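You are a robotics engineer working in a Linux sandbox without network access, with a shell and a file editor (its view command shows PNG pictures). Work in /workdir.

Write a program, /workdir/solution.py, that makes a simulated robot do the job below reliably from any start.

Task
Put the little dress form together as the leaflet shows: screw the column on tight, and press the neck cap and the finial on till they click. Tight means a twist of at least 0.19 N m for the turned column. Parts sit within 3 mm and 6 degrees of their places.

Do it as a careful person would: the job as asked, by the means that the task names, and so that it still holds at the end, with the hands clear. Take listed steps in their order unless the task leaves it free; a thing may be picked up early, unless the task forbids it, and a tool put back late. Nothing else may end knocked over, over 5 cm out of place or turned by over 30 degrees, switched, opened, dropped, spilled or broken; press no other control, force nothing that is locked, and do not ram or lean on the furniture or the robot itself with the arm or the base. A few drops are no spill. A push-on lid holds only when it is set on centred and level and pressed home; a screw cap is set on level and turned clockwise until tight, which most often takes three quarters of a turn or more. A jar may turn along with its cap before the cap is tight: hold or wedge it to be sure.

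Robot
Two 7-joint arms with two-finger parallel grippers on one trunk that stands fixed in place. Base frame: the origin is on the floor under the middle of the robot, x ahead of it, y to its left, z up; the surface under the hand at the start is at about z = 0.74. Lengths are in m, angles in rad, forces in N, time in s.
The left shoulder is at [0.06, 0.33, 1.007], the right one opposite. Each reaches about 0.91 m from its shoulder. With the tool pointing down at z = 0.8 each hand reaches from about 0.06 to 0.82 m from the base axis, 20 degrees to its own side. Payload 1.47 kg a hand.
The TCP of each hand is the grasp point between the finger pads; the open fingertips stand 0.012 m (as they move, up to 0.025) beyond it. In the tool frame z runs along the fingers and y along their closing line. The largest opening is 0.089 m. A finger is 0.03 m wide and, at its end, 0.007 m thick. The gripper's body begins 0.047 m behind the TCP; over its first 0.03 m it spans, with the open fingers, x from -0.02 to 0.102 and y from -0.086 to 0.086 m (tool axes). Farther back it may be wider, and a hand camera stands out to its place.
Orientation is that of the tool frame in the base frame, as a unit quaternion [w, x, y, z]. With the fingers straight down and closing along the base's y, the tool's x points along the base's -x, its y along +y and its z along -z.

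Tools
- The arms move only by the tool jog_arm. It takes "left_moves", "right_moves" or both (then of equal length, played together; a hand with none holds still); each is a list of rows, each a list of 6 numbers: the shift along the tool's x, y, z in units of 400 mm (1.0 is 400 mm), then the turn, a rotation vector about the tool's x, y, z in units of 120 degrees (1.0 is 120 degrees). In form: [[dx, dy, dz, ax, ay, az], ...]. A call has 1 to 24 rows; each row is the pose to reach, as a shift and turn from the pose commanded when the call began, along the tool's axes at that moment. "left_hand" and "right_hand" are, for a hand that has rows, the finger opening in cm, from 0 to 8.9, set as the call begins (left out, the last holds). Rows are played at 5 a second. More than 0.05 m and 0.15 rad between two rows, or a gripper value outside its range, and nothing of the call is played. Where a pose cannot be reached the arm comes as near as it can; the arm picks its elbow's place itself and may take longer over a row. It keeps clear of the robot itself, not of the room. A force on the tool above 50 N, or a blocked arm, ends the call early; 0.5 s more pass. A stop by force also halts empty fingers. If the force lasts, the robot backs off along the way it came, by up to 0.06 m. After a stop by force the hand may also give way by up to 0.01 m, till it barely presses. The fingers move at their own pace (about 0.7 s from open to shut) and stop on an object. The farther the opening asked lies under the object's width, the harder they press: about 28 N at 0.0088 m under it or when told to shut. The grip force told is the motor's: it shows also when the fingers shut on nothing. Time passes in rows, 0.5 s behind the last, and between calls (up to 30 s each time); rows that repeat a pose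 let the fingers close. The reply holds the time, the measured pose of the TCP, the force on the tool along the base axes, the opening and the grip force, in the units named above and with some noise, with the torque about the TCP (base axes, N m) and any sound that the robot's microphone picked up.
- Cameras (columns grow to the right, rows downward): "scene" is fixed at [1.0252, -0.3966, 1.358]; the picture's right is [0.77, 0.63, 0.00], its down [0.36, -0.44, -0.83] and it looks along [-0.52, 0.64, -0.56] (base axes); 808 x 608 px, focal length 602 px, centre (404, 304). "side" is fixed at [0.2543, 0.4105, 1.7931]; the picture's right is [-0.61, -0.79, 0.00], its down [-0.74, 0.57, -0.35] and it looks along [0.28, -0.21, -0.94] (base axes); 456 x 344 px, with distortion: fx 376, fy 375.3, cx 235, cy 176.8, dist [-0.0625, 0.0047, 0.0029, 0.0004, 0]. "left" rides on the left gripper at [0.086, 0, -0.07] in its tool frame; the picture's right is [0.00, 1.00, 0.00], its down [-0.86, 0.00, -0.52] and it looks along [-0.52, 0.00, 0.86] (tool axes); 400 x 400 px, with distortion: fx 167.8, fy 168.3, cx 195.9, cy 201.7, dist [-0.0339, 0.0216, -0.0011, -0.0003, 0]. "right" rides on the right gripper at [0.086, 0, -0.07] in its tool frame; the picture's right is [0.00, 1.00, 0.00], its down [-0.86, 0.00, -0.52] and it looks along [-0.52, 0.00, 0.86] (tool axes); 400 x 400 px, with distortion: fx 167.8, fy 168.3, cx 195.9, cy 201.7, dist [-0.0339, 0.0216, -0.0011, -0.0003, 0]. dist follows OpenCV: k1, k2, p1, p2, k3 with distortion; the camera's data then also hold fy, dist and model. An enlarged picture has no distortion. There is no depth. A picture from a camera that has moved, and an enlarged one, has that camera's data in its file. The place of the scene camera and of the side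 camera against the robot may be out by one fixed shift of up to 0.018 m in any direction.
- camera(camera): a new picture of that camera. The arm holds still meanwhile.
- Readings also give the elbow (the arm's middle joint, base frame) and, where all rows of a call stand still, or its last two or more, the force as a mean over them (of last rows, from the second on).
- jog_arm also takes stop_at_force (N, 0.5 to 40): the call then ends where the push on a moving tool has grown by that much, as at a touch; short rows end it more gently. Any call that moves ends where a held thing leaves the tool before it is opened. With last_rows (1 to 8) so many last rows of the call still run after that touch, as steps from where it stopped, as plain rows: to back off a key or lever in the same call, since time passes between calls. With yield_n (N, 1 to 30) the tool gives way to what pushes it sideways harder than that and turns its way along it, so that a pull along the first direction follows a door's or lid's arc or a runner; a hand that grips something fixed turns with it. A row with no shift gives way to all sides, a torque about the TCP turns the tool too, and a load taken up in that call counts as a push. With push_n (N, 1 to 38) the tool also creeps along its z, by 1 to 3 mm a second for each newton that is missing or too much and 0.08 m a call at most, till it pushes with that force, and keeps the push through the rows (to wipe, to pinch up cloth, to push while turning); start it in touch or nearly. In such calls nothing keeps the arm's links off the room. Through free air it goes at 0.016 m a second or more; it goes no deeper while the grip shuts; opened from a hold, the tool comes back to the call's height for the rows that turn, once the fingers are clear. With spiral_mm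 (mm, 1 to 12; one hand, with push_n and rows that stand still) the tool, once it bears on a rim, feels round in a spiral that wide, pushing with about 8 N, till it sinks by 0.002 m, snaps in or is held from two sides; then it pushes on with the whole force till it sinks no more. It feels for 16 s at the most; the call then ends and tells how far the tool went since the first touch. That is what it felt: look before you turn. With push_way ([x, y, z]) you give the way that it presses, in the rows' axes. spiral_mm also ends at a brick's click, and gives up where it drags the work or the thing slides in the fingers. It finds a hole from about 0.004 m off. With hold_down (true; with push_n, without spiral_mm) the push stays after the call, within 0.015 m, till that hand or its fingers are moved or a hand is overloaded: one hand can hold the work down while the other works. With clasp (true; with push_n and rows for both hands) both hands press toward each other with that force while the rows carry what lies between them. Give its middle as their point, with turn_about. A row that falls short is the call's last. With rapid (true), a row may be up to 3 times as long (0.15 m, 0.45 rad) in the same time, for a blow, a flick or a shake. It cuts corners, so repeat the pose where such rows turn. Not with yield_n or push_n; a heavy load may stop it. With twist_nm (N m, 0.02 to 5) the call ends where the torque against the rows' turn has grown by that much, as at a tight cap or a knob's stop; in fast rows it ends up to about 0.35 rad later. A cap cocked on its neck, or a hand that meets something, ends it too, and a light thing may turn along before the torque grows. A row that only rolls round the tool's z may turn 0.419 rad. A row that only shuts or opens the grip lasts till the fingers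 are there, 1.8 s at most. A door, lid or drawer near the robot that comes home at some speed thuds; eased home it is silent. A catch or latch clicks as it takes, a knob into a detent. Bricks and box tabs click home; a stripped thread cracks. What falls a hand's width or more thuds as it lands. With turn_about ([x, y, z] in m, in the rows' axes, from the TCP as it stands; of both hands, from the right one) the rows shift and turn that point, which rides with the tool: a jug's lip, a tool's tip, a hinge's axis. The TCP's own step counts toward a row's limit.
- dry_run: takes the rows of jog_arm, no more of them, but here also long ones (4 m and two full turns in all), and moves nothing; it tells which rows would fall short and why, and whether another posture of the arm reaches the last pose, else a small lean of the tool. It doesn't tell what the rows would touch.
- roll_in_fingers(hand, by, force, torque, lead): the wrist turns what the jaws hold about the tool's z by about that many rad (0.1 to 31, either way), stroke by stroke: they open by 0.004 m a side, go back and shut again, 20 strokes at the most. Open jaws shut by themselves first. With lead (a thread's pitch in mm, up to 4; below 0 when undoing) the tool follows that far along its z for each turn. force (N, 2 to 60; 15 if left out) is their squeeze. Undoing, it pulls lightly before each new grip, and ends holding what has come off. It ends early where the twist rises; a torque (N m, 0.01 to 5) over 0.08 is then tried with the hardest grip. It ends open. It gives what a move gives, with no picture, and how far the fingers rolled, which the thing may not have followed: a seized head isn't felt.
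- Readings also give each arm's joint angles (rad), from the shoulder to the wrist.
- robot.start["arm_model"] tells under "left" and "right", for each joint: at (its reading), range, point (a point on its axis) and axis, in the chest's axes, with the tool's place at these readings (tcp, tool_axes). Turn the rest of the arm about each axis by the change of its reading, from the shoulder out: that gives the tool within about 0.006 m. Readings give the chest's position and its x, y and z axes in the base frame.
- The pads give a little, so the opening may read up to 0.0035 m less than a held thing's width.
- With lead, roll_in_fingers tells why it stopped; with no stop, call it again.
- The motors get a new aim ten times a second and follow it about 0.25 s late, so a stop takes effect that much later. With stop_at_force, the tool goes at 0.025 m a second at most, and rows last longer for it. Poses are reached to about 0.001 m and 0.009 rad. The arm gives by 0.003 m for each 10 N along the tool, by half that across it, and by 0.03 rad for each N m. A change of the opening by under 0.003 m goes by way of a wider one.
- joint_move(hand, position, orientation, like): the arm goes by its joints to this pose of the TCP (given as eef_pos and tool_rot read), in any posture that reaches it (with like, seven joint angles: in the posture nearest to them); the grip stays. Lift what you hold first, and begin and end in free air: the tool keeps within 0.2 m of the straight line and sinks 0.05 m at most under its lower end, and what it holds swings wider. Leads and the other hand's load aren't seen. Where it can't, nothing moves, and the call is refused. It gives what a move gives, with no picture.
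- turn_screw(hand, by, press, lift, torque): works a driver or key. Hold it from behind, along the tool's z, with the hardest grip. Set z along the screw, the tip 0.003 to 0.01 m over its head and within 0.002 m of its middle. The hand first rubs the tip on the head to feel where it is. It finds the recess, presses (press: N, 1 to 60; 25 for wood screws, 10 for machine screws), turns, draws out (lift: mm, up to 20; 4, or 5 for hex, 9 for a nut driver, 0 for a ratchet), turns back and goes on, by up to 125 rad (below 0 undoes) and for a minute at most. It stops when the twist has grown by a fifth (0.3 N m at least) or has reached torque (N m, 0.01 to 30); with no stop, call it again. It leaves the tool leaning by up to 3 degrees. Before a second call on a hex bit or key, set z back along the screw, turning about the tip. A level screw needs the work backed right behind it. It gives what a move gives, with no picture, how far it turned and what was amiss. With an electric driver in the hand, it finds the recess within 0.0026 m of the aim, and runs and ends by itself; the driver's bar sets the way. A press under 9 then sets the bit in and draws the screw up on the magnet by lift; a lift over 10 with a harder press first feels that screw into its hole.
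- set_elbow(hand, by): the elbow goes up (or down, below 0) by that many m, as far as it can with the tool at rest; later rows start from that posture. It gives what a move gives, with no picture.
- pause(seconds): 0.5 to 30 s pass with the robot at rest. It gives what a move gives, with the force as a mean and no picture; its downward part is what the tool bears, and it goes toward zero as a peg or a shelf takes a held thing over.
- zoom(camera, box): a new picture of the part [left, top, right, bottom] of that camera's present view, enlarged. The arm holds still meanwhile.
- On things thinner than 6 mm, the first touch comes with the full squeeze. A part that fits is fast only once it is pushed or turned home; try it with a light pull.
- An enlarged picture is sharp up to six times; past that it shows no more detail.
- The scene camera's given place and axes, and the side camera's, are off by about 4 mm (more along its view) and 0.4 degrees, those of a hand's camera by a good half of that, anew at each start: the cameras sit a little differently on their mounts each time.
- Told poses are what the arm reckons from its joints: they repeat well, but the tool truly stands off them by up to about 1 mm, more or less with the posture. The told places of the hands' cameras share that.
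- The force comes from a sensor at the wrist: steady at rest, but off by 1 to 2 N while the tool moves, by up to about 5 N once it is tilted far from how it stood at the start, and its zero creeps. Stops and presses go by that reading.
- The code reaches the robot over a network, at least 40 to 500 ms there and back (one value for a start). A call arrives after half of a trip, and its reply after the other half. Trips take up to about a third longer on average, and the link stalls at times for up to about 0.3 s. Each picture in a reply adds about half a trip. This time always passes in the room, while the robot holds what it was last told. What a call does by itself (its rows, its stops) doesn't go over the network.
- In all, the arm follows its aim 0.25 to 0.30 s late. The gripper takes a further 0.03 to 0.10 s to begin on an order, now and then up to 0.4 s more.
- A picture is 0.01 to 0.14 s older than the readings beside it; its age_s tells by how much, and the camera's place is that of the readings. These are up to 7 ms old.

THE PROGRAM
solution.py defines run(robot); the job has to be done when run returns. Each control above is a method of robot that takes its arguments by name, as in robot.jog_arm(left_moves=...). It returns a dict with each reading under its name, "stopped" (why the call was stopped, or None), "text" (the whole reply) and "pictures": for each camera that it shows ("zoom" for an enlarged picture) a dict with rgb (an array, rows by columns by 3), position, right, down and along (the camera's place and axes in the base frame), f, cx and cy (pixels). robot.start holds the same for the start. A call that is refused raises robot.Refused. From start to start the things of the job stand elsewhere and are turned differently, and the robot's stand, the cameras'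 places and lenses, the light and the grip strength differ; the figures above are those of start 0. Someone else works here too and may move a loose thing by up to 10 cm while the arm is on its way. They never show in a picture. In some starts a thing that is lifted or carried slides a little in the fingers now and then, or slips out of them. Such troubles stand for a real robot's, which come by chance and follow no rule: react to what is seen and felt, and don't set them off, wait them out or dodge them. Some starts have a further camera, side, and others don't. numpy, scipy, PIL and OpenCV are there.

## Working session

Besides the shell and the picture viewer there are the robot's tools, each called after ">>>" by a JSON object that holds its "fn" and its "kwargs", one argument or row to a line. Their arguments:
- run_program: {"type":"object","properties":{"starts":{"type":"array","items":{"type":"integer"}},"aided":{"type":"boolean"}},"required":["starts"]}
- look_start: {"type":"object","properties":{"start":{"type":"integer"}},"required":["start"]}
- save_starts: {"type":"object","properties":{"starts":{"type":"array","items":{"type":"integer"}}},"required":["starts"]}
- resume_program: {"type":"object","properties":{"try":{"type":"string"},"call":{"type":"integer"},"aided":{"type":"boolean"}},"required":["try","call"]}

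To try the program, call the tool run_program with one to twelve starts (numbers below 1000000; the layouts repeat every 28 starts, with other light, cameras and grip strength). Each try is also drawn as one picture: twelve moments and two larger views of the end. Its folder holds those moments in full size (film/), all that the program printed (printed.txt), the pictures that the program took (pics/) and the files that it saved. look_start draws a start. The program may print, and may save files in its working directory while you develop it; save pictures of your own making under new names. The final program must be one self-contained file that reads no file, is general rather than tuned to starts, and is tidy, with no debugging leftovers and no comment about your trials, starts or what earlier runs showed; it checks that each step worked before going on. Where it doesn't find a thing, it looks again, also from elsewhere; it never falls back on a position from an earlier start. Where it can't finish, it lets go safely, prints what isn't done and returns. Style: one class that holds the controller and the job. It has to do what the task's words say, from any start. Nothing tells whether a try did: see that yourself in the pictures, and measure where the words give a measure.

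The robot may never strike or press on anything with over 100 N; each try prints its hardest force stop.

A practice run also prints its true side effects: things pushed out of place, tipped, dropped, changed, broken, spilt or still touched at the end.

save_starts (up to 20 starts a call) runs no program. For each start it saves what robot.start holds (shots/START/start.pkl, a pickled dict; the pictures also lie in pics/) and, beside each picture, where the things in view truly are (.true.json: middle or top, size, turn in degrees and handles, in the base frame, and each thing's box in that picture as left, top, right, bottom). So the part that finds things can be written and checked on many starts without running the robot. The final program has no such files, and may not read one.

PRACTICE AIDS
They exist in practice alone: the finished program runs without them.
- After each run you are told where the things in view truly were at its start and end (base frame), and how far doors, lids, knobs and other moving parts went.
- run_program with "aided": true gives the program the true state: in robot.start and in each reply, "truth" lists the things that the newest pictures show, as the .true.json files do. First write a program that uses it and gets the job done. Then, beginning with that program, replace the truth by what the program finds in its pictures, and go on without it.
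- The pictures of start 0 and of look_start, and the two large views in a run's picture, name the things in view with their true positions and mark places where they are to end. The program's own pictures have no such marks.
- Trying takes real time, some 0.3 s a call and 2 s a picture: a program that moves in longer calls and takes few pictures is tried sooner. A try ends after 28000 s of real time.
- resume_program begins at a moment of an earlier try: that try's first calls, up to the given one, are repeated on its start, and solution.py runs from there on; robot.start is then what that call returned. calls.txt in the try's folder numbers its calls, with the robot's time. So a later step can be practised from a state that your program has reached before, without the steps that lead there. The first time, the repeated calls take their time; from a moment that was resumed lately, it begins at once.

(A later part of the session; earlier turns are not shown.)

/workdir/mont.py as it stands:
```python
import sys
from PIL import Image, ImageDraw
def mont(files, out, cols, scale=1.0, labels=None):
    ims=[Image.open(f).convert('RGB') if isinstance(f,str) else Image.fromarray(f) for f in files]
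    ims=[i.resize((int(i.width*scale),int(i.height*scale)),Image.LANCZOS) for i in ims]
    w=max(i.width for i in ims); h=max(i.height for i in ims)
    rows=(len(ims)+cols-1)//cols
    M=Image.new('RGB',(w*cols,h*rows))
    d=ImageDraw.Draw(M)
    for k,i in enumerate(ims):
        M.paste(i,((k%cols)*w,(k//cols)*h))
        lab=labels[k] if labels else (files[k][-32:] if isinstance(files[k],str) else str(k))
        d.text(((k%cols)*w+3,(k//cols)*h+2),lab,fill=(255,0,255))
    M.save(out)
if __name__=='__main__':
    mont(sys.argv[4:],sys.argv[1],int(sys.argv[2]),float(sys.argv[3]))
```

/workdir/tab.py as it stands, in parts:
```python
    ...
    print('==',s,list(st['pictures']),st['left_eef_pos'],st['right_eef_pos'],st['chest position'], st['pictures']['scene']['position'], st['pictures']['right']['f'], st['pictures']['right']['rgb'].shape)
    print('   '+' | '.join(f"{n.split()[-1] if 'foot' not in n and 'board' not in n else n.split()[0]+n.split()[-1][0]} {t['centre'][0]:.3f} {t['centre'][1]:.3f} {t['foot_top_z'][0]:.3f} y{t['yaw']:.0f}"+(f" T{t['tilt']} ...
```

```bash
cd /workdir; d=$(ls -d runs/*_start1 | tail -1); grep -v "^left_\|^chest" $d/printed.txt | cut -c1-600; ls $d $d/pics
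```

```text
/workdir/runs/004_start1 ['.link', 'solution.py', 'printed.txt', 'pics'] True 3.13.15 (main, Aug  5 2026, 12:25:43) [GCC 15.3.0]
--- jog_arm {} 1.3 s [] ["right joints allow a turn about the tool's z of"]
t: 1.1
right_eef_pos: [0.4222, -0.1897, 0.9995]
right_tool_rot: [-0.001, 0.0, 1.0, 0.0]
right_wrist_force: [-0.2, 0.1, 0.0]
right_wrist_torque: [-0.01, -0.03, 0.0]
right_grip_width: 0.0888
right_finger_force: 0.0
right_joint angles: [1.14, -0.384, -0.675, 2.239, -0.251, 1.22, -2.553]
right_elbow: [0.06, -0.409, 1.2939]
right joints allow a turn about the tool's z of: [5.934, -1.222]
--- jog_arm {'right_hand': 3.0} 1.38 s [] ['left_mean force', 'right_mean force', "right joints allow a turn about the tool's z of"]
t: 2.4
right_eef_pos: [0.422, -0.1895, 0.9994]
right_tool_rot: [0.0, 0.0, 1.0, 0.0]
right_wrist_force: [-0.2, 0.1, -0.1]
right_mean force: [-0.18, 0.1, -0.09]
right_wrist_torque: [-0.01, -0.03, 0.0]
right_grip_width: 0.0297
right_finger_force: 0.1
right_joint angles: [1.138, -0.384, -0.674, 2.239, -0.251, 1.218, -2.552]
right_elbow: [0.06, -0.409, 1.2939]
right joints allow a turn about the tool's z of: [5.934, -1.222]
--- dry_run {} 0.84 s [] ['right hand would fall short']
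right hand would fall short: row 1 (row 1: the arm is stretched; short by 0.298 m and 0.0 rad; no clear posture reaches the last pose from here)
{'stopped': None, 'right hand would fall short': 'row 1 (row 1: the arm is stretched; short by 0.298 m and 0.0 rad; no clear posture reaches the last pose from here)', 'pictures': {}}
--- dry_run {} 0.32 s [] ['every row is in reach']
every row is in reach
--- joint_move {'hand': 'right', 'position': [0.5, -0.1, 1.05], 'orientation': [0, 0, 1, 0]} 1.73 s [] []
t: 4.2
right_eef_pos: [0.5003, -0.0988, 1.0499]
right_tool_rot: [0.0, -0.002, 1.0, -0.003]
right_wrist_force: [-0.2, 0.2, -0.4]
right_wrist_torque: [-0.01, -0.03, -0.01]
right_grip_width: 0.0297
right_finger_force: 0.1
right_joint angles: [0.822, 0.066, -0.351, 1.728, 0.019, 1.353, -2.677]
right_elbow: [0.12, -0.2919, 1.296]
--- camera {'camera': 'right'} 1.08 s ['right'] ['taken']
taken
--- zoom {'camera': 'right', 'box': [100, 100, 300, 300]} 1.06 s ['zoom'] ['1.97 times; it has an f, cx and cy of its own']
1.97 times; it has an f, cx and cy of its own
--- pause {'seconds': 0.5} 0.95 s [] ['left_mean force', 'right_mean force']
t: 5.8
right_eef_pos: [0.5005, -0.1001, 1.0505]
right_tool_rot: [-0.001, 0.0, 1.0, 0.001]
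right_wrist_force: [-0.2, -0.3, 0.2]
right_mean force: [-0.28, -0.15, 0.17]
right_wrist_torque: [0.04, -0.04, -0.01]
right_grip_width: 0.0297
right_finger_force: 0.0
right_joint angles: [0.82, 0.063, -0.353, 1.731, 0.024, 1.351, -2.679]
right_elbow: [0.1189, -0.2932, 1.296]
--- joint_move {'hand': 'right', 'position': [0.5, -0.1, 1.05], 'orientation': [0, 1, 0, 0]} 4.55 s [] []
t: 10.2
right_eef_pos: [0.5001, -0.1002, 1.0503]
right_tool_rot: [-0.001, 1.0, -0.002, 0.0]
right_wrist_force: [-0.5, 0.2, 0.2]
right_wrist_torque: [-0.02, -0.08, 0.0]
right_grip_width: 0.0297
right_finger_force: 0.0
right_joint angles: [0.817, 0.061, -0.347, 1.735, 0.023, 1.351, 0.468]
right_elbow: [0.1189, -0.2932, 1.296]
joint_move REFUSED it found no way there; nothing moved
--- camera {'camera': 'scene'} 1.36 s ['scene'] ['taken']
taken
runs/004_start1:
calls.txt
film
film.png
pics
printed.txt
solution.py

runs/004_start1/pics:
000_left.json
000_left.png
000_right.json
000_right.png
000_scene.json
000_scene.png
000_side.json
000_side.png
006_right.json
006_right.png
007_zoom.json
007_zoom.png
012_scene.json
012_scene.png
```

```bash
cd /workdir; cat > lib.py <<'EOF'
import numpy as np, pickle, time, json
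from scipy.spatial.transform import Rotation as Rot
SH={'left':np.array([.06,.33,1.007]),'right':np.array([.06,-.33,1.007])}
def rv(v): return Rot.from_rotvec(v).as_matrix()
def logr(R): return Rot.from_matrix(R).as_rotvec()
def wrap(a): return (a+np.pi)%(2*np.pi)-np.pi
def down(psi,tilt=0.):
    c,s=np.cos(psi),np.sin(psi)
    R=np.array([[c,s,0],[s,-c,0],[0,0,-1.]])
    return R@rv([0,tilt,0])   # tilt>0: fingers lean toward the camera side
def split(R):
    z=R[:,2]; ax=np.cross([0,0,-1.],z); n=np.linalg.norm(ax)
    t=ax/n*np.arctan2(n,-z[2]) if n>1e-9 else np.zeros(3)
    x=(rv(-t)@R)[:,0]
    return np.arctan2(x[1],x[0]),t
def tip(w): return 0.012+0.055*np.cos(np.arcsin((w/2-0.00894)/0.055))-0.04204
class Dev:
    def __init__(s,robot):
        s.robot=robot; s.st={}; s.upd(robot.start); s.n=0; s.log=[]
    def upd(s,r):
        for k,v in r.items():
            if k not in('pictures','text'): s.st[k]=v
        return r
    def call(s,name,show=False,**k):
        t=time.time(); r=s.upd(getattr(s.robot,name)(**k)); s.n+=1
        if show or r.get('stopped'):
            print(f'#{s.n}',name,{a:b for a,b in k.items() if 'moves' not in a},'|',' | '.join(l for l in r['text'].split('\n') if 'joint ang' not in l and 'elbow' not in l and 'chest' not in l and 'allow a turn' not in l))
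        return r
    def pose(s,h):
        q=s.st[h+'_tool_rot']; return np.array(s.st[h+'_eef_pos']),Rot.from_quat([q[1],q[2],q[3],q[0]]).as_matrix()
    def az(s,h,p): d=p-SH[h]; return np.arctan2(d[1],d[0])
    def rel(s,h):
        p,R=s.pose(h); psi,_=split(R); r=wrap(psi-s.az(h,p))
        q7=s.st[h+'_joint angles'][6]*(-1 if h=='right' else 1)
        return r+2*np.pi*np.round((q7-r)/(2*np.pi))
    def path(s,h,way,step=0.045):
        p0,R0=s.pose(h); psi0=s.az(h,p0)+s.rel(h); t0=split(R0)[1]; out=[]
        for p,R in way:
            p=np.array(p,float); psi,t=split(R); psi=s.az(h,p)+wrap(psi-s.az(h,p))
            if abs(wrap(psi-psi0))<0.3: psi=psi0+wrap(psi-psi0)
            n=int(np.ceil(max(np.linalg.norm(p-p0)/step,(abs(psi-psi0)+np.linalg.norm(t-t0))/0.14,1e-6)))
            for i in range(1,n+1):
                a=i/n; out.append((p0+(p-p0)*a,rv(t0+(t-t0)*a)@down(psi0+(psi-psi0)*a)))
            p0,psi0,t0=p,psi,t
        return out
    def play(s,h,poses,w=None,show=False,**k):
        p0,R0=s.pose(h)
        for i in range(0,len(poses),20):
            ch=poses[i:i+20]
            rows=[list(map(float,np.r_[R0.T@(p-p0)/0.4,logr(R0.T@R)/(2*np.pi/3)])) for p,R in ch]
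            a={h+'_moves':rows}
            if w is not None and i==0: a[h+'_hand']=w*100
            r=s.call('jog_arm',show=show,**a,**k)
            if r['stopped']: break
            p0,R0=ch[-1]
        return r
    def go(s,h,*way,w=None,step=0.045,**k):
        return s.play(h,s.path(h,way,step),w=w,**k)
    def travel(s,h,p,R,z=0.99,w=None):
        p0,R0=s.pose(h); p=np.array(p,float); z=max(z,p[2])
        way=[]
        if p0[2]<z-0.002: way.append((np.r_[p0[:2],z],R0))
        way.append((np.r_[p[:2],z],R))
        if p[2]<z-0.002: way.append((p,R))
        return s.go(h,*way,w=w)
    def fine(s,h,p,R):
        for _ in range(2):
            r=s.go(h,(p,R))
            if np.linalg.norm(s.pose(h)[0]-p)<0.0003: break
        return r
    def grip(s,h,w,show=True):
        return s.call('jog_arm',show=show,**{h+'_moves':[[0]*6],h+'_hand':w*100})
    def keep(s,tag,cam,pic):
        d=dict(pic); d['tag']=tag; d['cam']=cam; d['call']=s.n
        d['st']={k:v for k,v in s.st.items() if k.startswith(('left_','right_','truth')) or k=='t'}
        s.log.append(d); pickle.dump(d,open(f'v{s.n:03d}_{tag}.pkl','wb')); return d
    def cam(s,c,tag='c'):
        d=s.keep(tag,c,s.call('camera',camera=c)['pictures'][c]); return d
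    def campose(s,c):
        P=s.robot.start['pictures'].get(c) if not hasattr(s,'base') else s.base[c]
        A=np.c_[P['right'],P['down'],P['along']]
        if c in SH:
            st=s.robot.start; q=st[c+'_tool_rot']; R0=Rot.from_quat([q[1],q[2],q[3],q[0]]).as_matrix(); p0=np.array(st[c+'_eef_pos'])
            p,R=s.pose(c); return p+R@R0.T@(P['position']-p0),R@R0.T@A,P
        return np.array(P['position']),A,P
    def zoom(s,c,X,rad,tag='z'):
        o,A,P=s.campose(c); v=A.T@(np.array(X)-o); u=v[:2]/v[2]; r2=u@u
        k=P.get('dist',[0,0]); px=u*(1+k[0]*r2+k[1]*r2*r2)*P['f']+[P['cx'],P['cy']]
        H,W=P['rgb'].shape[:2]; hw=min(max(rad*P['f']/v[2],H/12),H/2-1); px=np.clip(px,hw,[W-hw,H-hw])
        box=[int(round(a)) for a in (px[0]-hw,px[1]-hw,px[0]+hw,px[1]+hw)]
        return s.keep(tag,c,s.call('zoom',camera=c,box=box)['pictures']['zoom'])
    def setbase(s):
        if not s.robot.start.get('pictures'): pass
    def truth(s,name):
        return next(t for t in s.T if t['name']==name)
EOF
cat > solution.py <<'EOF'
import sys; sys.path.insert(0,'/workdir')
from lib import *
def run(robot):
    t0=time.time(); print('wall',t0)
    d=Dev(robot); d.T=robot.start['truth']; h='right'
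    pickle.dump(robot.start,open('start.pkl','wb'))
    d.travel('left',[0.3,0.45,1.05],down(np.pi*0.8),z=1.05)
    c=np.array(d.truth('brass rosette')['centre'])
    c=np.array([0.55,-0.06,0.74])
    az=d.az(h,c)
    for i,(rel,z) in enumerate([(2.4,0.94),(0.8,0.94),(-0.8,0.94),(-2.4,0.94)]):
        d.travel(h,[c[0],c[1],z],down(az+rel),z=z)
        d.cam(h,'cal'); d.zoom(h,c,0.06,'calz')
    for i,(dx,dy,z) in enumerate([(-0.08,0,0.94),(0,-0.1,1.04),(0,0,1.04)]):
        d.travel(h,[c[0]+dx,c[1]+dy,z],down(az-2.4),z=z)
        d.cam(h,'cal'); d.zoom(h,c,0.06,'calz')
    for rel,w in [(-az-np.pi/2,0.089),(-az,0.089),(-az,0.03),(-az+np.pi/2,0.03)]:
        d.travel(h,[0.55,-0.1,0.97],down(az+rel),z=0.97,w=w)
        d.zoom('scene',[0.55,-0.1,1.07],0.16,'grip'); d.cam(h,'fing')
    print('wall',time.time(),time.time()-t0)
EOF
```

```text
(no output)
```

>>> {"fn": "run_program", "kwargs": {
  "starts": [1,4],
  "aided": true
}}

```text
start 1: the program ran to its end; ended at 41 s after 36 calls; force stops 0; side effects: none; picture: runs/005_start1/film.png
truly, at the start (base frame, m): studded foot middle [0.452, -0.054, 0.761], turned 25.0 degrees; cross foot middle [0.642, -0.062, 0.751], turned 177.0 degrees; brass rosette middle [0.565, 0.023, 0.744], turned -131.0 degrees; steel pole middle [0.654, 0.347, 0.794], turned -96.0 degrees; brass sleeve middle [0.568, 0.12, 0.751], turned -89.0 degrees; linen torso middle [0.684, 0.011, 0.815], turned -76.0 degrees; turned column middle [0.411, 0.043, 0.766], turned 62.0 degrees; neck cap middle [0.567, -0.346, 0.75], turned -97.0 degrees; brass finial middle [0.503, 0.03, 0.755], turned 28.0 degrees; torso board middle [0.559, -0.213, 0.75], turned -91.0 degrees; stand parts board middle [0.586, 0.288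, 0.755], turned -96.0 degrees
truly, at the end (base frame, m): studded foot middle [0.452, -0.054, 0.761], turned 25.0 degrees; cross foot middle [0.642, -0.062, 0.751], turned 177.0 degrees; brass rosette middle [0.565, 0.023, 0.744], turned -131.0 degrees; steel pole middle [0.654, 0.347, 0.794], turned -96.0 degrees; brass sleeve middle [0.568, 0.12, 0.751], turned -89.0 degrees; linen torso middle [0.684, 0.011, 0.815], turned -76.0 degrees; turned column middle [0.411, 0.043, 0.766], turned 62.0 degrees; neck cap middle [0.567, -0.346, 0.75], turned -97.0 degrees; brass finial middle [0.503, 0.03, 0.755], turned 28.0 degrees; torso board middle [0.559, -0.213, 0.75], turned -91.0 degrees; stand parts board middle [0.586, 0.288, 0.755], turned -96.0 degrees
wall 1798011899.8283718
wall 1798011954.3039541 54.47558283805847

start 4: the program ran to its end; ended at 50 s after 36 calls; force stops 0; side effects: none; picture: runs/005_start4/film.png
truly, at the start (base frame, m): studded foot middle [0.636, 0.062, 0.761], turned 68.0 degrees; cross foot middle [0.698, 0.229, 0.758], turned 86.0 degrees; brass rosette middle [0.629, 0.374, 0.751], turned -51.0 degrees; steel pole middle [0.679, 0.341, 0.794], turned -84.0 degrees; brass sleeve middle [0.474, 0.241, 0.751], turned 88.0 degrees; linen torso middle [0.622, -0.374, 0.815], turned 116.0 degrees; turned column middle [0.634, 0.261, 0.774], turned -168.0 degrees; neck cap middle [0.723, -0.217, 0.75], turned -40.0 degrees; brass finial middle [0.641, -0.086, 0.755], turned -80.0 degrees; torso board middle [0.62, -0.205, 0.75], turned -90.0 degrees; stand parts board middle [0.624, 0.268, 0.755], turned -84.0 degrees
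truly, at the end (base frame, m): studded foot middle [0.636, 0.062, 0.761], turned 68.0 degrees; cross foot middle [0.698, 0.229, 0.758], turned 86.0 degrees; brass rosette middle [0.629, 0.374, 0.751], turned -51.0 degrees; steel pole middle [0.679, 0.341, 0.794], turned -84.0 degrees; brass sleeve middle [0.474, 0.241, 0.751], turned 88.0 degrees; linen torso middle [0.622, -0.374, 0.815], turned 116.0 degrees; turned column middle [0.634, 0.261, 0.774], turned -168.0 degrees; neck cap middle [0.723, -0.217, 0.75], turned -40.0 degrees; brass finial middle [0.641, -0.086, 0.755], turned -80.0 degrees; torso board middle [0.62, -0.205, 0.75], turned -90.0 degrees; stand parts board middle [0.624, 0.268, 0.755], turned -84.0 degrees
wall 1798011899.8146472
wall 1798011961.8865962 62.07194995880127
```

```bash
cd /workdir; ls runs/005_start1 runs/005_start1/pics | tr '\n' ' '; P=runs/005_start1/pics; python3 mont.py tmp/m.png 4 1.0 $(ls $P/*_right.png | sed -n '2,5p') $(ls $P/*_zoom.png | sed -n '1,4p') $(ls $P/*_right.png | sed -n '9,12p'); python3 mont.py tmp/m2.png 2 1.0 $(ls $P/*_zoom.png | sed -n '8,11p')
```

```text
runs/005_start1: calls.txt film film.png pics printed.txt solution.py start.pkl v005_cal.pkl v006_calz.pkl v008_cal.pkl v009_calz.pkl v011_cal.pkl v012_calz.pkl v014_cal.pkl v015_calz.pkl v017_cal.pkl v018_calz.pkl v020_cal.pkl v021_calz.pkl v023_cal.pkl v024_calz.pkl v026_grip.pkl v027_fing.pkl v029_grip.pkl v030_fing.pkl v032_grip.pkl v033_fing.pkl v035_grip.pkl v036_fing.pkl  runs/005_start1/pics: 000_left.json 000_left.png 000_right.json 000_right.png 000_scene.json 000_scene.png 000_side.json 000_side.png 006_right.json 006_right.png 007_zoom.json 007_zoom.png 010_right.json 010_right.png 011_zoom.json 011_zoom.png 013_right.json 013_right.png 014_zoom.json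 014_zoom.png 017_right.json 017_right.png 018_zoom.json 018_zoom.png 020_right.json 020_right.png 021_zoom.json 021_zoom.png 023_right.json 023_right.png 024_zoom.json 024_zoom.png 027_right.json 027_right.png 028_zoom.json 028_zoom.png 030_zoom.json 030_zoom.png 031_right.json 031_right.png 034_zoom.json 034_zoom.png 035_right.json 035_right.png 037_zoom.json 037_zoom.png 038_right.json 038_right.png 041_zoom.json 041_zoom.png 042_right.json 042_right.png 
```

View /workdir/tmp/m.png

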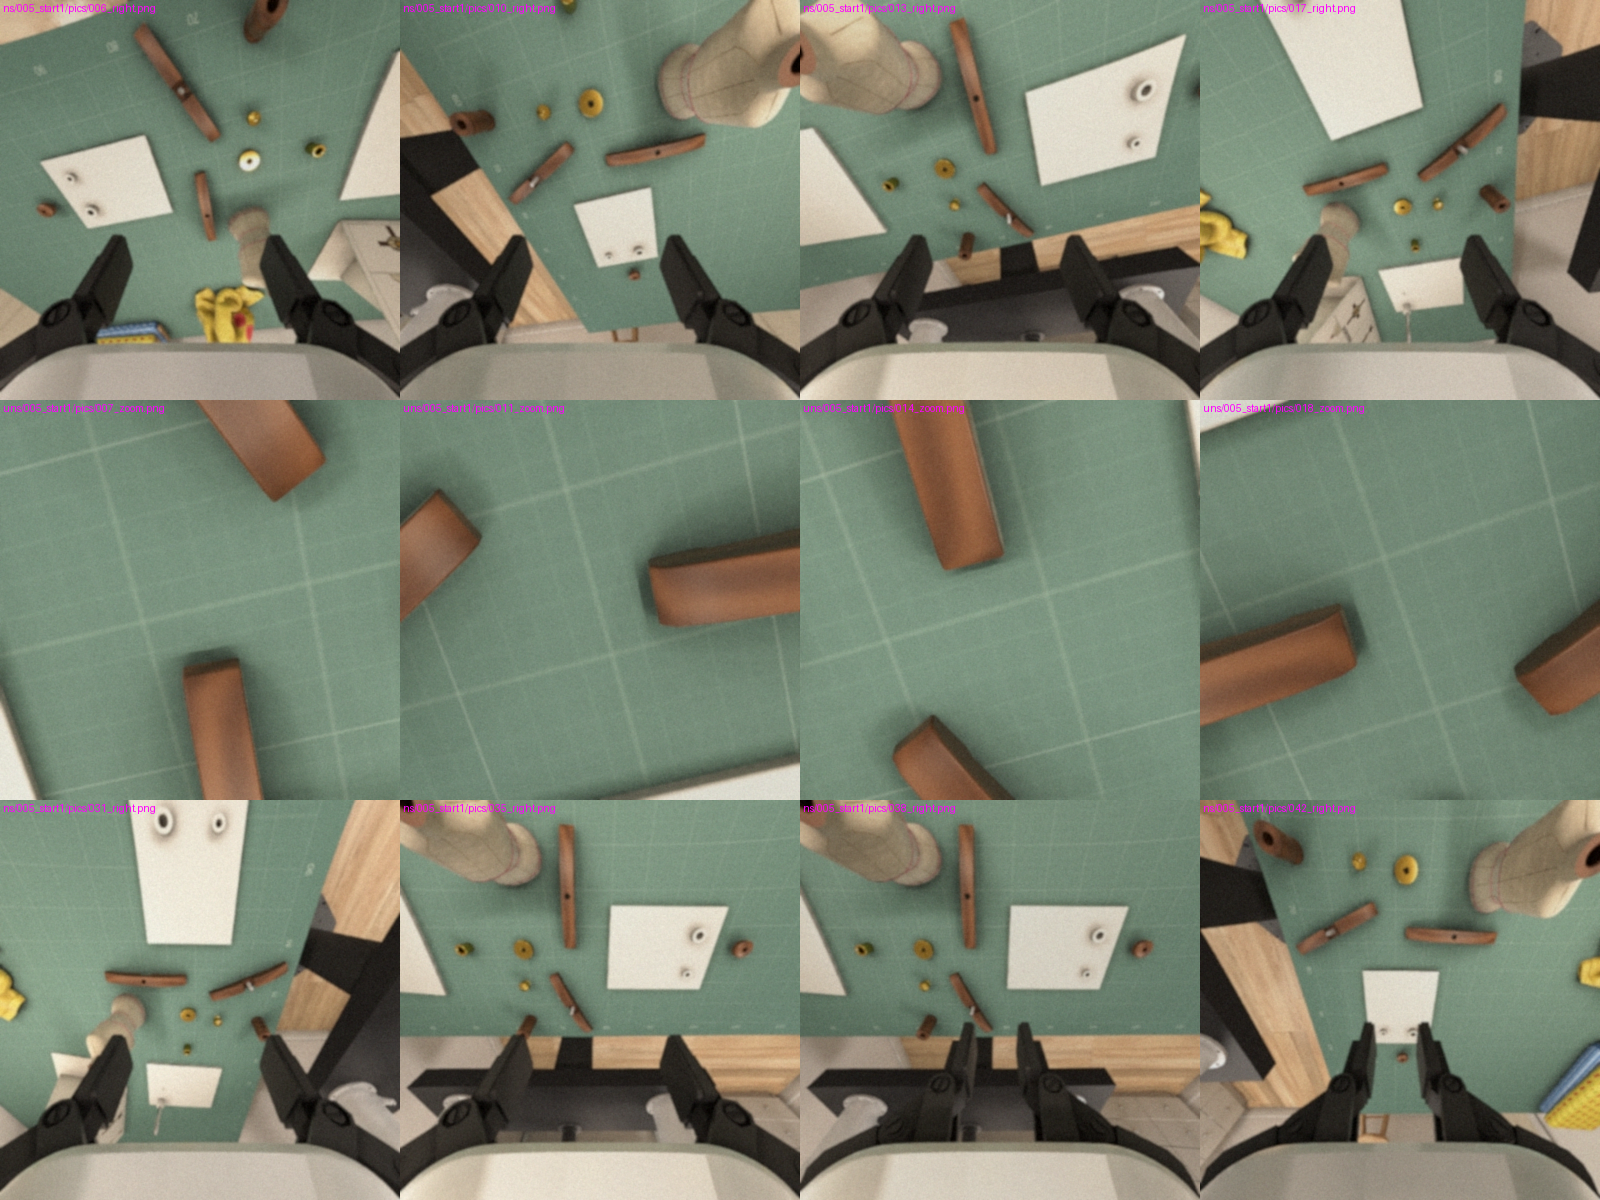

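View /workdir/tmp/m2.png

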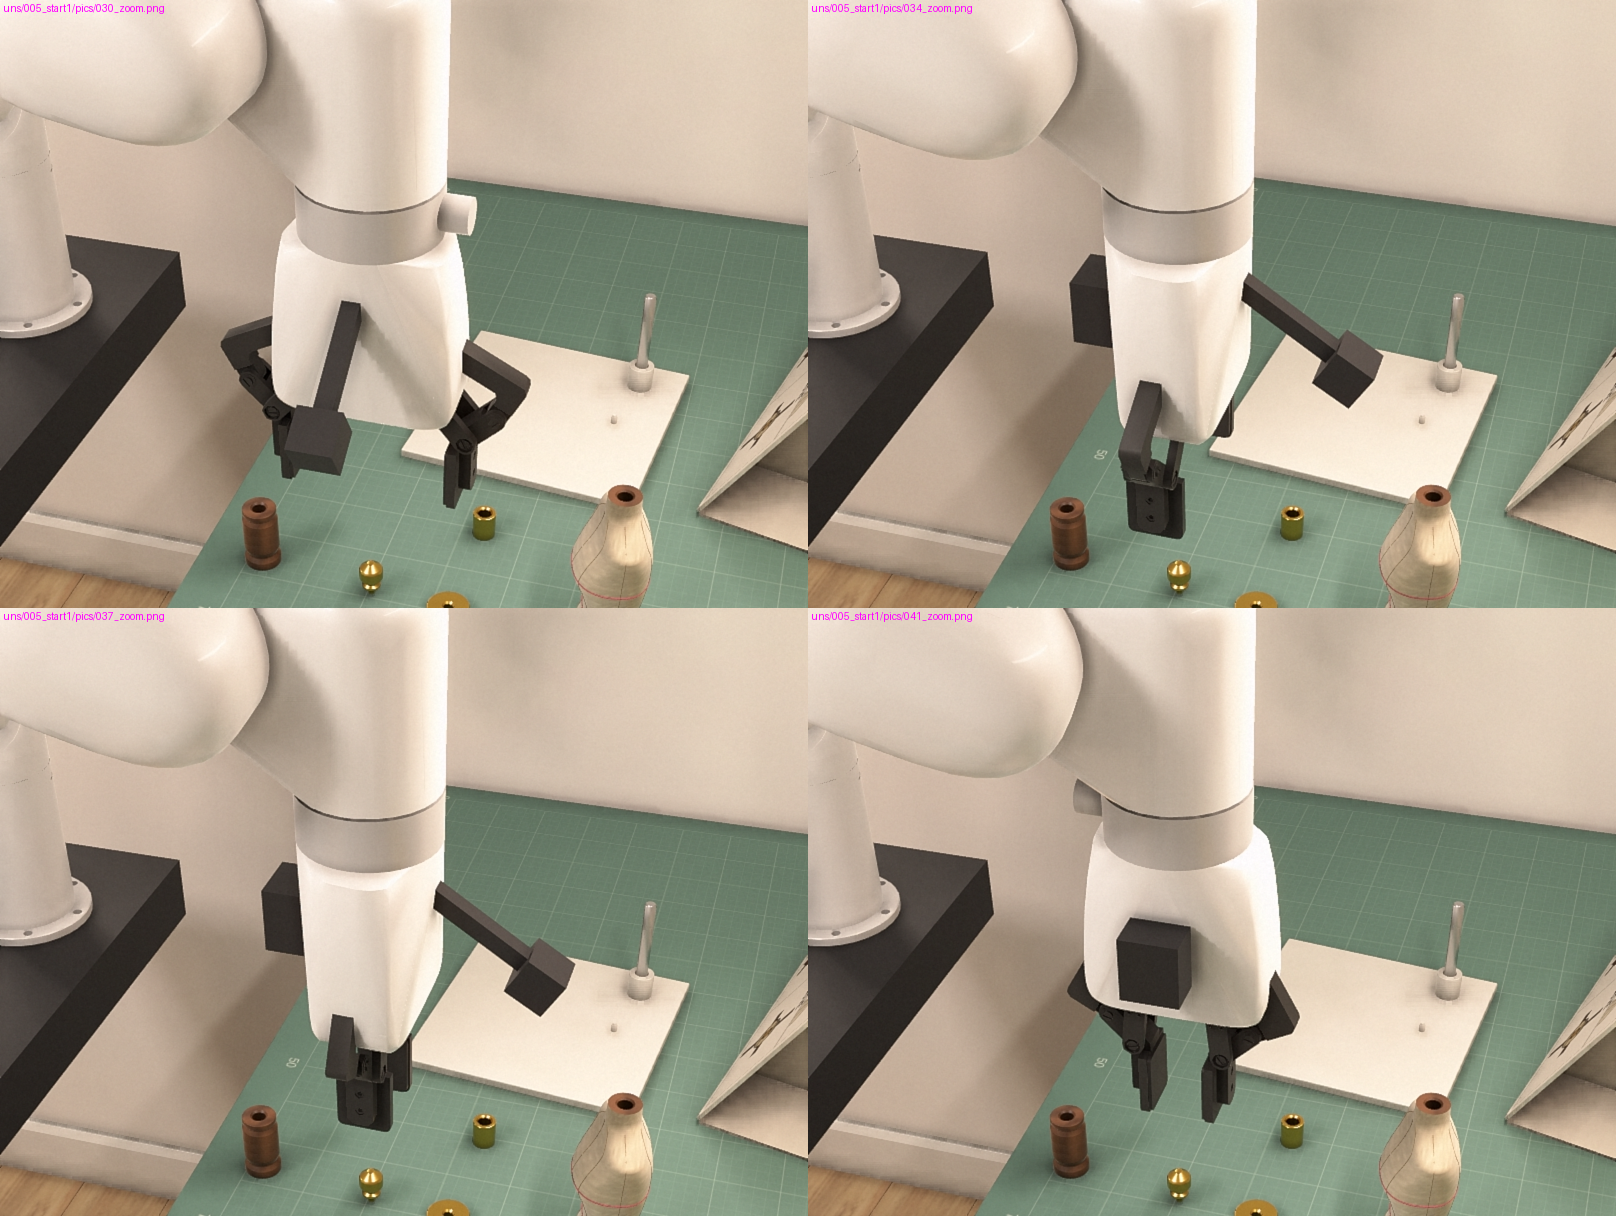

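```bash
cd /workdir; cat > exp1.py <<'EOF'
import sys; sys.path.insert(0,'/workdir')
from lib import *
Z=0.74
# name: (grip width, fingertip height above the part's bottom, height, seat z, mouth z)
PART={'studded foot':(0.018,0.008,0.042,0,0),'cross foot':(0.018,0.008,0.023,0,0.030),'brass rosette':(0.032,0.002,0.009,0.0225,0.042),
'turned column':(0.026,0.026,0.052,0.0315,0.042),'steel pole':(0.010,0.067,0.092,0.06,0.0835),'brass sleeve':(0.018,0.004,0.022,0.0835,0.155),
'linen torso':(0.022,0.139,0.15,0.1055,0.155),'neck cap':(0.028,0.0095,0.021,0.2465,0.2555),'brass finial':(0.018,0.014,0.030,0.2595,0.2675)}
class E(Dev):
    def see(s):
        r=s.call('camera',camera='scene'); s.merge(r)
    def merge(s,r):
        for t in r.get('truth',[]): s.K[t['name']]=t
    def tr(s,*names):
        s.see()
        for n in names: print('   truth',n,s.K[n]['centre'],s.K[n]['foot_top_z'],s.K[n]['yaw'],s.K[n]['tilt'])
    def park(s,h):
        sg=1 if h=='left' else -1; p=np.array([0.33,0.40*sg,1.10])
        s.travel(h,p,down(s.az(h,p)),z=1.10)
    def pick(s,n,h=None):
        t=s.K[n]; c=np.array(t['centre']); W,g,H,_,_=PART[n]
        h=h or min(SH,key=lambda h:np.linalg.norm((c-SH[h])[:2]))
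        o='left' if h=='right' else 'right'
        if abs(s.pose(o)[0][1])<0.38 or s.pose(o)[0][0]>0.4: s.park(o)
        az=s.az(h,c); psi=az+(1.57 if c[0]>0.66 and h=='left' else 0); off=0
        if 'foot' in n or 'torso' in n:
            psi=az+wrap(2*(np.radians(t['yaw'])-az))/2
            if 'foot' in n: off=0.028
        z0=t['foot_top_z'][0]; R=down(psi); p=np.r_[c[:2],z0+g+tip(W)]-off*R[:,0]
        tag=n.split()[0][:3]+n.split()[1][:3]
        s.travel(h,p+[0,0,0.06],R,z=1.10,w=W+0.02); s.fine(h,p+[0,0,0.06],R)
        s.zoom(h,c,max(t['size'])*0.6+0.005,tag+'_pre')
        s.go(h,(p+[0,0,0.01],R)); s.fine(h,p,R)
        s.zoom(h,c,max(t['size'])*0.6+0.005,tag+'_at')
        s.grip(h,0); 
        s.zoom(h,c,max(t['size'])*0.6+0.005,tag+'_shut')
        p,R=s.pose(h); s.held=(R.T@(np.r_[c[:2],z0]-p)); s.psi=psi; s.tag=tag; s.h=h; s.n_=n
        s.go(h,(p+[0,0,0.07],R),show=True)
        s.zoom(h,c+[0,0,0.07],max(t['size'])*0.6+0.005,tag+'_up')
        s.zoom('scene',c+[0,0,0.07],max(t['size'])*0.6+0.01,tag+'_sc')
        return h
    def over(s,z,psi=None):
        h=s.h; R=down(s.az(h,s.site) if psi is None else psi); p=np.r_[s.site[:2],Z+z]-R@s.held
        s.travel(h,p+[0,0,0.025],R,z=1.10); 
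        r=0.03 if 'foot' not in s.n_ and 'torso' not in s.n_ else 0.07
        s.zoom(h,np.r_[s.site[:2],Z+z+0.012],r,s.tag+'_hov')
        s.fine(h,p,R)
        s.zoom(h,np.r_[s.site[:2],Z+z],r,s.tag+'_low'); s.zoom('scene',np.r_[s.site[:2],Z+z],r,s.tag+'_lowsc')
        return p,R
    def bottom(s):
        p,R=s.pose(s.h); b=p+R@s.held; print('   bottom at',np.round((b-np.r_[s.site[:2],Z])*1000,1)); return b[2]-Z
    def lower(s,z,f=4):
        p,R=s.pose(s.h); b=(p+R@s.held)[2]-Z
        s.go(s.h,(p+[0,0,z-b],R),step=0.005,stop_at_force=f,show=True); return s.bottom()
    def still(s,n=3,**k):
        s.call('jog_arm',show=True,**{s.h+'_moves':[[0]*6]*n},**k); return s.bottom()
    def release(s):
        h=s.h; s.grip(h,PART[s.n_][0]+0.016,show=False); p,R=s.pose(h)
        s.go(h,(np.r_[p[:2],max(p[2]+0.08,0.95)],R))
        s.tr(s.n_,'studded foot')
        s.zoom('scene',s.K[s.n_]['centre'],0.05,s.tag+'_done')
        s.site=np.array(s.K['studded foot']['centre'])
    def put(s,n,psi=None):
        W,g,H,seat,mouth=PART[n]
        s.over(mouth+0.005,psi); b=s.lower(seat-0.002)
        if b>seat+0.004:
            b=s.still(push_n=8,spiral_mm=4)
            if b>seat+0.004: b=s.lower(seat-0.002)
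def run(robot):
    d=E(robot); d.K={}; d.merge(robot.start); pickle.dump(robot.start,open('start.pkl','wb'))
    c=np.array(d.K['studded foot']['centre']); yaw=np.radians(d.K['studded foot']['yaw'])
    d.site=c
    if c[0]<0.5: d.site=np.array([0.52,-0.06,Z]); yaw=np.radians(45)
    h=d.pick('studded foot'); az=d.az(h,d.site); d.put('studded foot',az+wrap(2*(yaw-az))/2); d.release()
    yaw=np.radians(d.K['studded foot']['yaw'])
    h=d.pick('cross foot'); az=d.az(h,d.site); d.put('cross foot',az+wrap(2*(yaw+np.pi/2-az))/2); d.release()
    h=d.pick('brass rosette'); d.put('brass rosette'); d.release()
    h=d.pick('turned column'); d.put('turned column')
    print('END',d.n)
EOF
cp exp1.py solution.py
```

```text
(no output)
```

>>> {"fn": "run_program", "kwargs": {
  "starts": [11,3],
  "aided": true
}}

```text
start 11: the program ran to its end; ended at 159 s after 98 calls; force stops 0; side effects: df column is still touched; picture: runs/006_start11/film.png
truly, at the start (base frame, m): studded foot middle [0.465, -0.085, 0.761], turned 100.0 degrees; cross foot middle [0.595, 0.044, 0.751], turned 25.0 degrees; brass rosette middle [0.432, 0.303, 0.744], turned 43.0 degrees; steel pole middle [0.658, 0.29, 0.794], turned -97.0 degrees; brass sleeve middle [0.685, 0.217, 0.759], turned -136.0 degrees; linen torso middle [0.681, -0.378, 0.815], turned -54.0 degrees; turned column middle [0.591, 0.251, 0.774], turned -42.0 degrees; neck cap middle [0.646, -0.049, 0.75], turned 51.0 degrees; brass finial middle [0.472, -0.366, 0.755], turned -134.0 degrees; torso board middle [0.57, -0.255, 0.75], turned -90.0 degrees; stand parts board middle [0.589, 0.231, 0.755], turned -97.0 degrees
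truly, at the end (base frame, m): studded foot middle [0.521, -0.06, 0.761], turned 48.0 degrees; cross foot middle [0.521, -0.06, 0.752], turned -43.0 degrees; brass rosette middle [0.521, -0.06, 0.768], turned 18.0 degrees; steel pole middle [0.658, 0.29, 0.794], turned -97.0 degrees; brass sleeve middle [0.685, 0.217, 0.759], turned -136.0 degrees; linen torso middle [0.681, -0.378, 0.815], turned -54.0 degrees; turned column middle [0.522, -0.06, 0.802], turned -71.0 degrees; neck cap middle [0.646, -0.049, 0.75], turned 51.0 degrees; brass finial middle [0.472, -0.366, 0.755], turned -134.0 degrees; torso board middle [0.57, -0.255, 0.75], turned -90.0 degrees; stand parts board middle [0.589, 0.231, 0.755], turned -97.0 degrees
r_force: 0.0
#87 jog_arm {} | t: 127.5 | left_eef_pos: [0.5908, 0.2508, 0.8683] | left_tool_rot: [-0.001, 0.997, -0.074, -0.001] | left_wrist_force: [-0.1, -0.5, -0.3] | left_wrist_torque: [0.08, 0.01, 0.0] | left_grip_width: 0.0263 | left_finger_force: 28.3 | right_eef_pos: [0.33, -0.3991, 1.0996] | right_tool_rot: [0.0, 0.992, -0.129, 0.0] | right_wrist_force: [-0.1, 0.0, 0.0] | right_wrist_torque: [0.01, -0.03, 0.0] | right_grip_width: 0.034 | right_finger_force: 0.0
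#96 jog_arm {'stop_at_force': 4} | t: 139.5 | left_eef_pos: [0.5207, -0.0611, 0.8293] | left_tool_rot: [0.0, 0.938, -0.346, 0.001] | left_wrist_force: [-0.2, -0.4, 0.3] | left_wrist_torque: [0.02, -0.03, -0.01] | left_grip_width: 0.0259 | left_finger_force: 27.8 | right_eef_pos: [0.3299, -0.3992, 1.0996] | right_tool_rot: [0.0, 0.992, -0.129, 0.0] | right_wrist_force: [0.4, 0.0, 0.0] | right_wrist_torque: [0.01, 0.06, 0.0] | right_grip_width: 0.034 | right_finger_force: 0.1 | stopped in row 4 (left hand): the force on the tool changed by as much as was asked; the commanded pose now lies on the row's line, as far along as the tool got
   bottom at [ 0.2 -0.1 38.1]
#97 jog_arm {'push_n': 8, 'spiral_mm': 4} | t: 157.1 | left_eef_pos: [0.5225, -0.0606, 0.8287] | left_tool_rot: [0.001, 0.944, -0.33, 0.003] | left_wrist_force: [-0.5, -0.4, 7.9] | left_mean force: [-0.66, -0.09, 7.96] | left_wrist_torque: [-0.05, -0.08, -0.02] | left_grip_width: 0.0259 | left_finger_force: 27.9 | right_eef_pos: [0.3298, -0.3991, 1.0996] | right_tool_rot: [0.0, 0.992, -0.129, 0.0] | right_wrist_force: [0.0, -0.1, 0.0] | right_mean force: [0.11, -0.15, -0.12] | right_wrist_torque: [0.02, -0.01, 0.0] | right_grip_width: 0.034 | right_finger_force: 0.1 | the left tool went since the first touch: [0.0013, 0.0009, -0.0005]
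   bottom at [ 2.2  0.2 37.5]
#98 jog_arm {'stop_at_force': 4} | t: 158.4 | left_eef_pos: [0.5219, -0.06, 0.8289] | left_tool_rot: [0.001, 0.942, -0.335, 0.001] | left_wrist_force: [0.0, -1.0, 0.6] | left_wrist_torque: [0.03, -0.05, -0.01] | left_grip_width: 0.0259 | left_finger_force: 27.3 | right_eef_pos: [0.3299, -0.3992, 1.0995] | right_tool_rot: [0.0, 0.992, -0.13, 0.0] | right_wrist_force: [0.3, 0.1, -0.1] | right_wrist_torque: [-0.01, 0.06, 0.01] | right_grip_width: 0.034 | right_finger_force: 0.1 | stopped in row 2 (left hand): the force on the tool changed by as much as was asked; the commanded pose now lies on the row's line, as far along as the tool got
   bottom at [ 1.4  0.9 37.7]
END 98

start 3: the program ran to its end; ended at 142 s after 102 calls; force stops 1, the hardest at 50 N; side effects: df column is still touched; picture: runs/006_start3/film.png
truly, at the start (base frame, m): studded foot middle [0.516, -0.068, 0.761], turned 25.0 degrees; cross foot middle [0.57, 0.042, 0.751], turned -164.0 degrees; brass rosette middle [0.684, 0.021, 0.744], turned -63.0 degrees; steel pole middle [0.691, 0.271, 0.794], turned -90.0 degrees; brass sleeve middle [0.729, 0.378, 0.751], turned -128.0 degrees; linen torso middle [0.595, -0.424, 0.815], turned -117.0 degrees; turned column middle [0.457, 0.112, 0.766], turned 57.0 degrees; neck cap middle [0.589, -0.15, 0.75], turned 119.0 degrees; brass finial middle [0.526, -0.332, 0.755], turned 99.0 degrees; torso board middle [0.62, -0.255, 0.75], turned -90.0 degrees; stand parts board middle [0.628, 0.206, 0.755], turned -90.0 degrees
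truly, at the end (base frame, m): studded foot middle [0.493, -0.069, 0.761], turned 33.0 degrees; cross foot middle [0.563, 0.04, 0.751], turned -164.0 degrees; brass rosette middle [0.526, -0.098, 0.744], turned -148.0 degrees; steel pole middle [0.691, 0.271, 0.794], turned -90.0 degrees; brass sleeve middle [0.729, 0.378, 0.751], turned -128.0 degrees; linen torso middle [0.595, -0.424, 0.815], turned -117.0 degrees; turned column middle [0.493, -0.069, 0.802], turned 42.0 degrees; neck cap middle [0.589, -0.15, 0.75], turned 119.0 degrees; brass finial middle [0.526, -0.332, 0.755], turned 99.0 degrees; torso board middle [0.62, -0.255, 0.75], turned -90.0 degrees; stand parts board middle [0.628, 0.206, 0.755], turned -90.0 degrees
 left_wrist_torque: [0.05, -0.01, -0.01] | left_grip_width: 0.0268 | left_finger_force: 21.2 | right_eef_pos: [0.3315, -0.3992, 1.1012] | right_tool_rot: [0.003, 0.992, -0.125, 0.001] | right_wrist_force: [0.0, 0.1, 0.0] | right_wrist_torque: [-0.02, -0.02, 0.01] | right_grip_width: 0.034 | right_finger_force: 0.1 | stops so far: 1, the hardest at 50 N
#100 jog_arm {'stop_at_force': 4} | t: 123.2 | left_eef_pos: [0.4925, -0.0684, 0.8266] | left_tool_rot: [0.0, 0.932, -0.363, 0.0] | left_wrist_force: [0.3, -0.9, 1.0] | left_wrist_torque: [0.03, 0.0, 0.0] | left_grip_width: 0.0268 | left_finger_force: 20.7 | right_eef_pos: [0.3314, -0.3992, 1.1012] | right_tool_rot: [0.003, 0.992, -0.126, 0.002] | right_wrist_force: [0.2, 0.1, -0.1] | right_wrist_torque: [-0.01, 0.02, 0.01] | right_grip_width: 0.034 | right_finger_force: 0.0 | stops so far: 1, the hardest at 50 N | stopped in row 4 (left hand): the force on the tool changed by as much as was asked; the commanded pose now lies on the row's line, as far along as the tool got
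   bottom at [-0.   0.2 36.1]
#101 jog_arm {'push_n': 8, 'spiral_mm': 4} | t: 140.5 | left_eef_pos: [0.4923, -0.0685, 0.8267] | left_tool_rot: [0.001, 0.932, -0.363, 0.004] | left_wrist_force: [1.4, 0.4, 8.0] | left_mean force: [-0.3, -0.08, 8.05] | left_wrist_torque: [0.08, 0.01, -0.02] | left_grip_width: 0.0268 | left_finger_force: 20.6 | right_eef_pos: [0.3313, -0.3991, 1.1013] | right_tool_rot: [0.003, 0.992, -0.126, 0.002] | right_wrist_force: [0.2, 0.0, 0.0] | right_mean force: [0.15, -0.1, -0.09] | right_wrist_torque: [0.0, 0.03, 0.0] | right_grip_width: 0.034 | right_finger_force: 0.1 | the left tool went since the first touch: [-0.0004, 0.0004, 0.0001] | stops so far: 1, the hardest at 50 N
   bottom at [ 0.1 -0.1 36.2]
#102 jog_arm {'stop_at_force': 4} | t: 141.8 | left_eef_pos: [0.4924, -0.0688, 0.8268] | left_tool_rot: [0.001, 0.932, -0.363, 0.004] | left_wrist_force: [0.0, -0.4, 0.6] | left_wrist_torque: [0.05, 0.02, 0.0] | left_grip_width: 0.0268 | left_finger_force: 20.5 | right_eef_pos: [0.3314, -0.3992, 1.1012] | right_tool_rot: [0.003, 0.992, -0.126, 0.002] | right_wrist_force: [0.1, -0.1, -0.1] | right_wrist_torque: [0.02, 0.01, 0.0] | right_grip_width: 0.034 | right_finger_force: 0.1 | stops so far: 1, the hardest at 50 N | stopped in row 2 (left hand): the force on the tool changed by as much as was asked; the commanded pose now lies on the row's line, as far along as the tool got
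   bottom at [ 0.2 -0.4 36.3]
END 102
```

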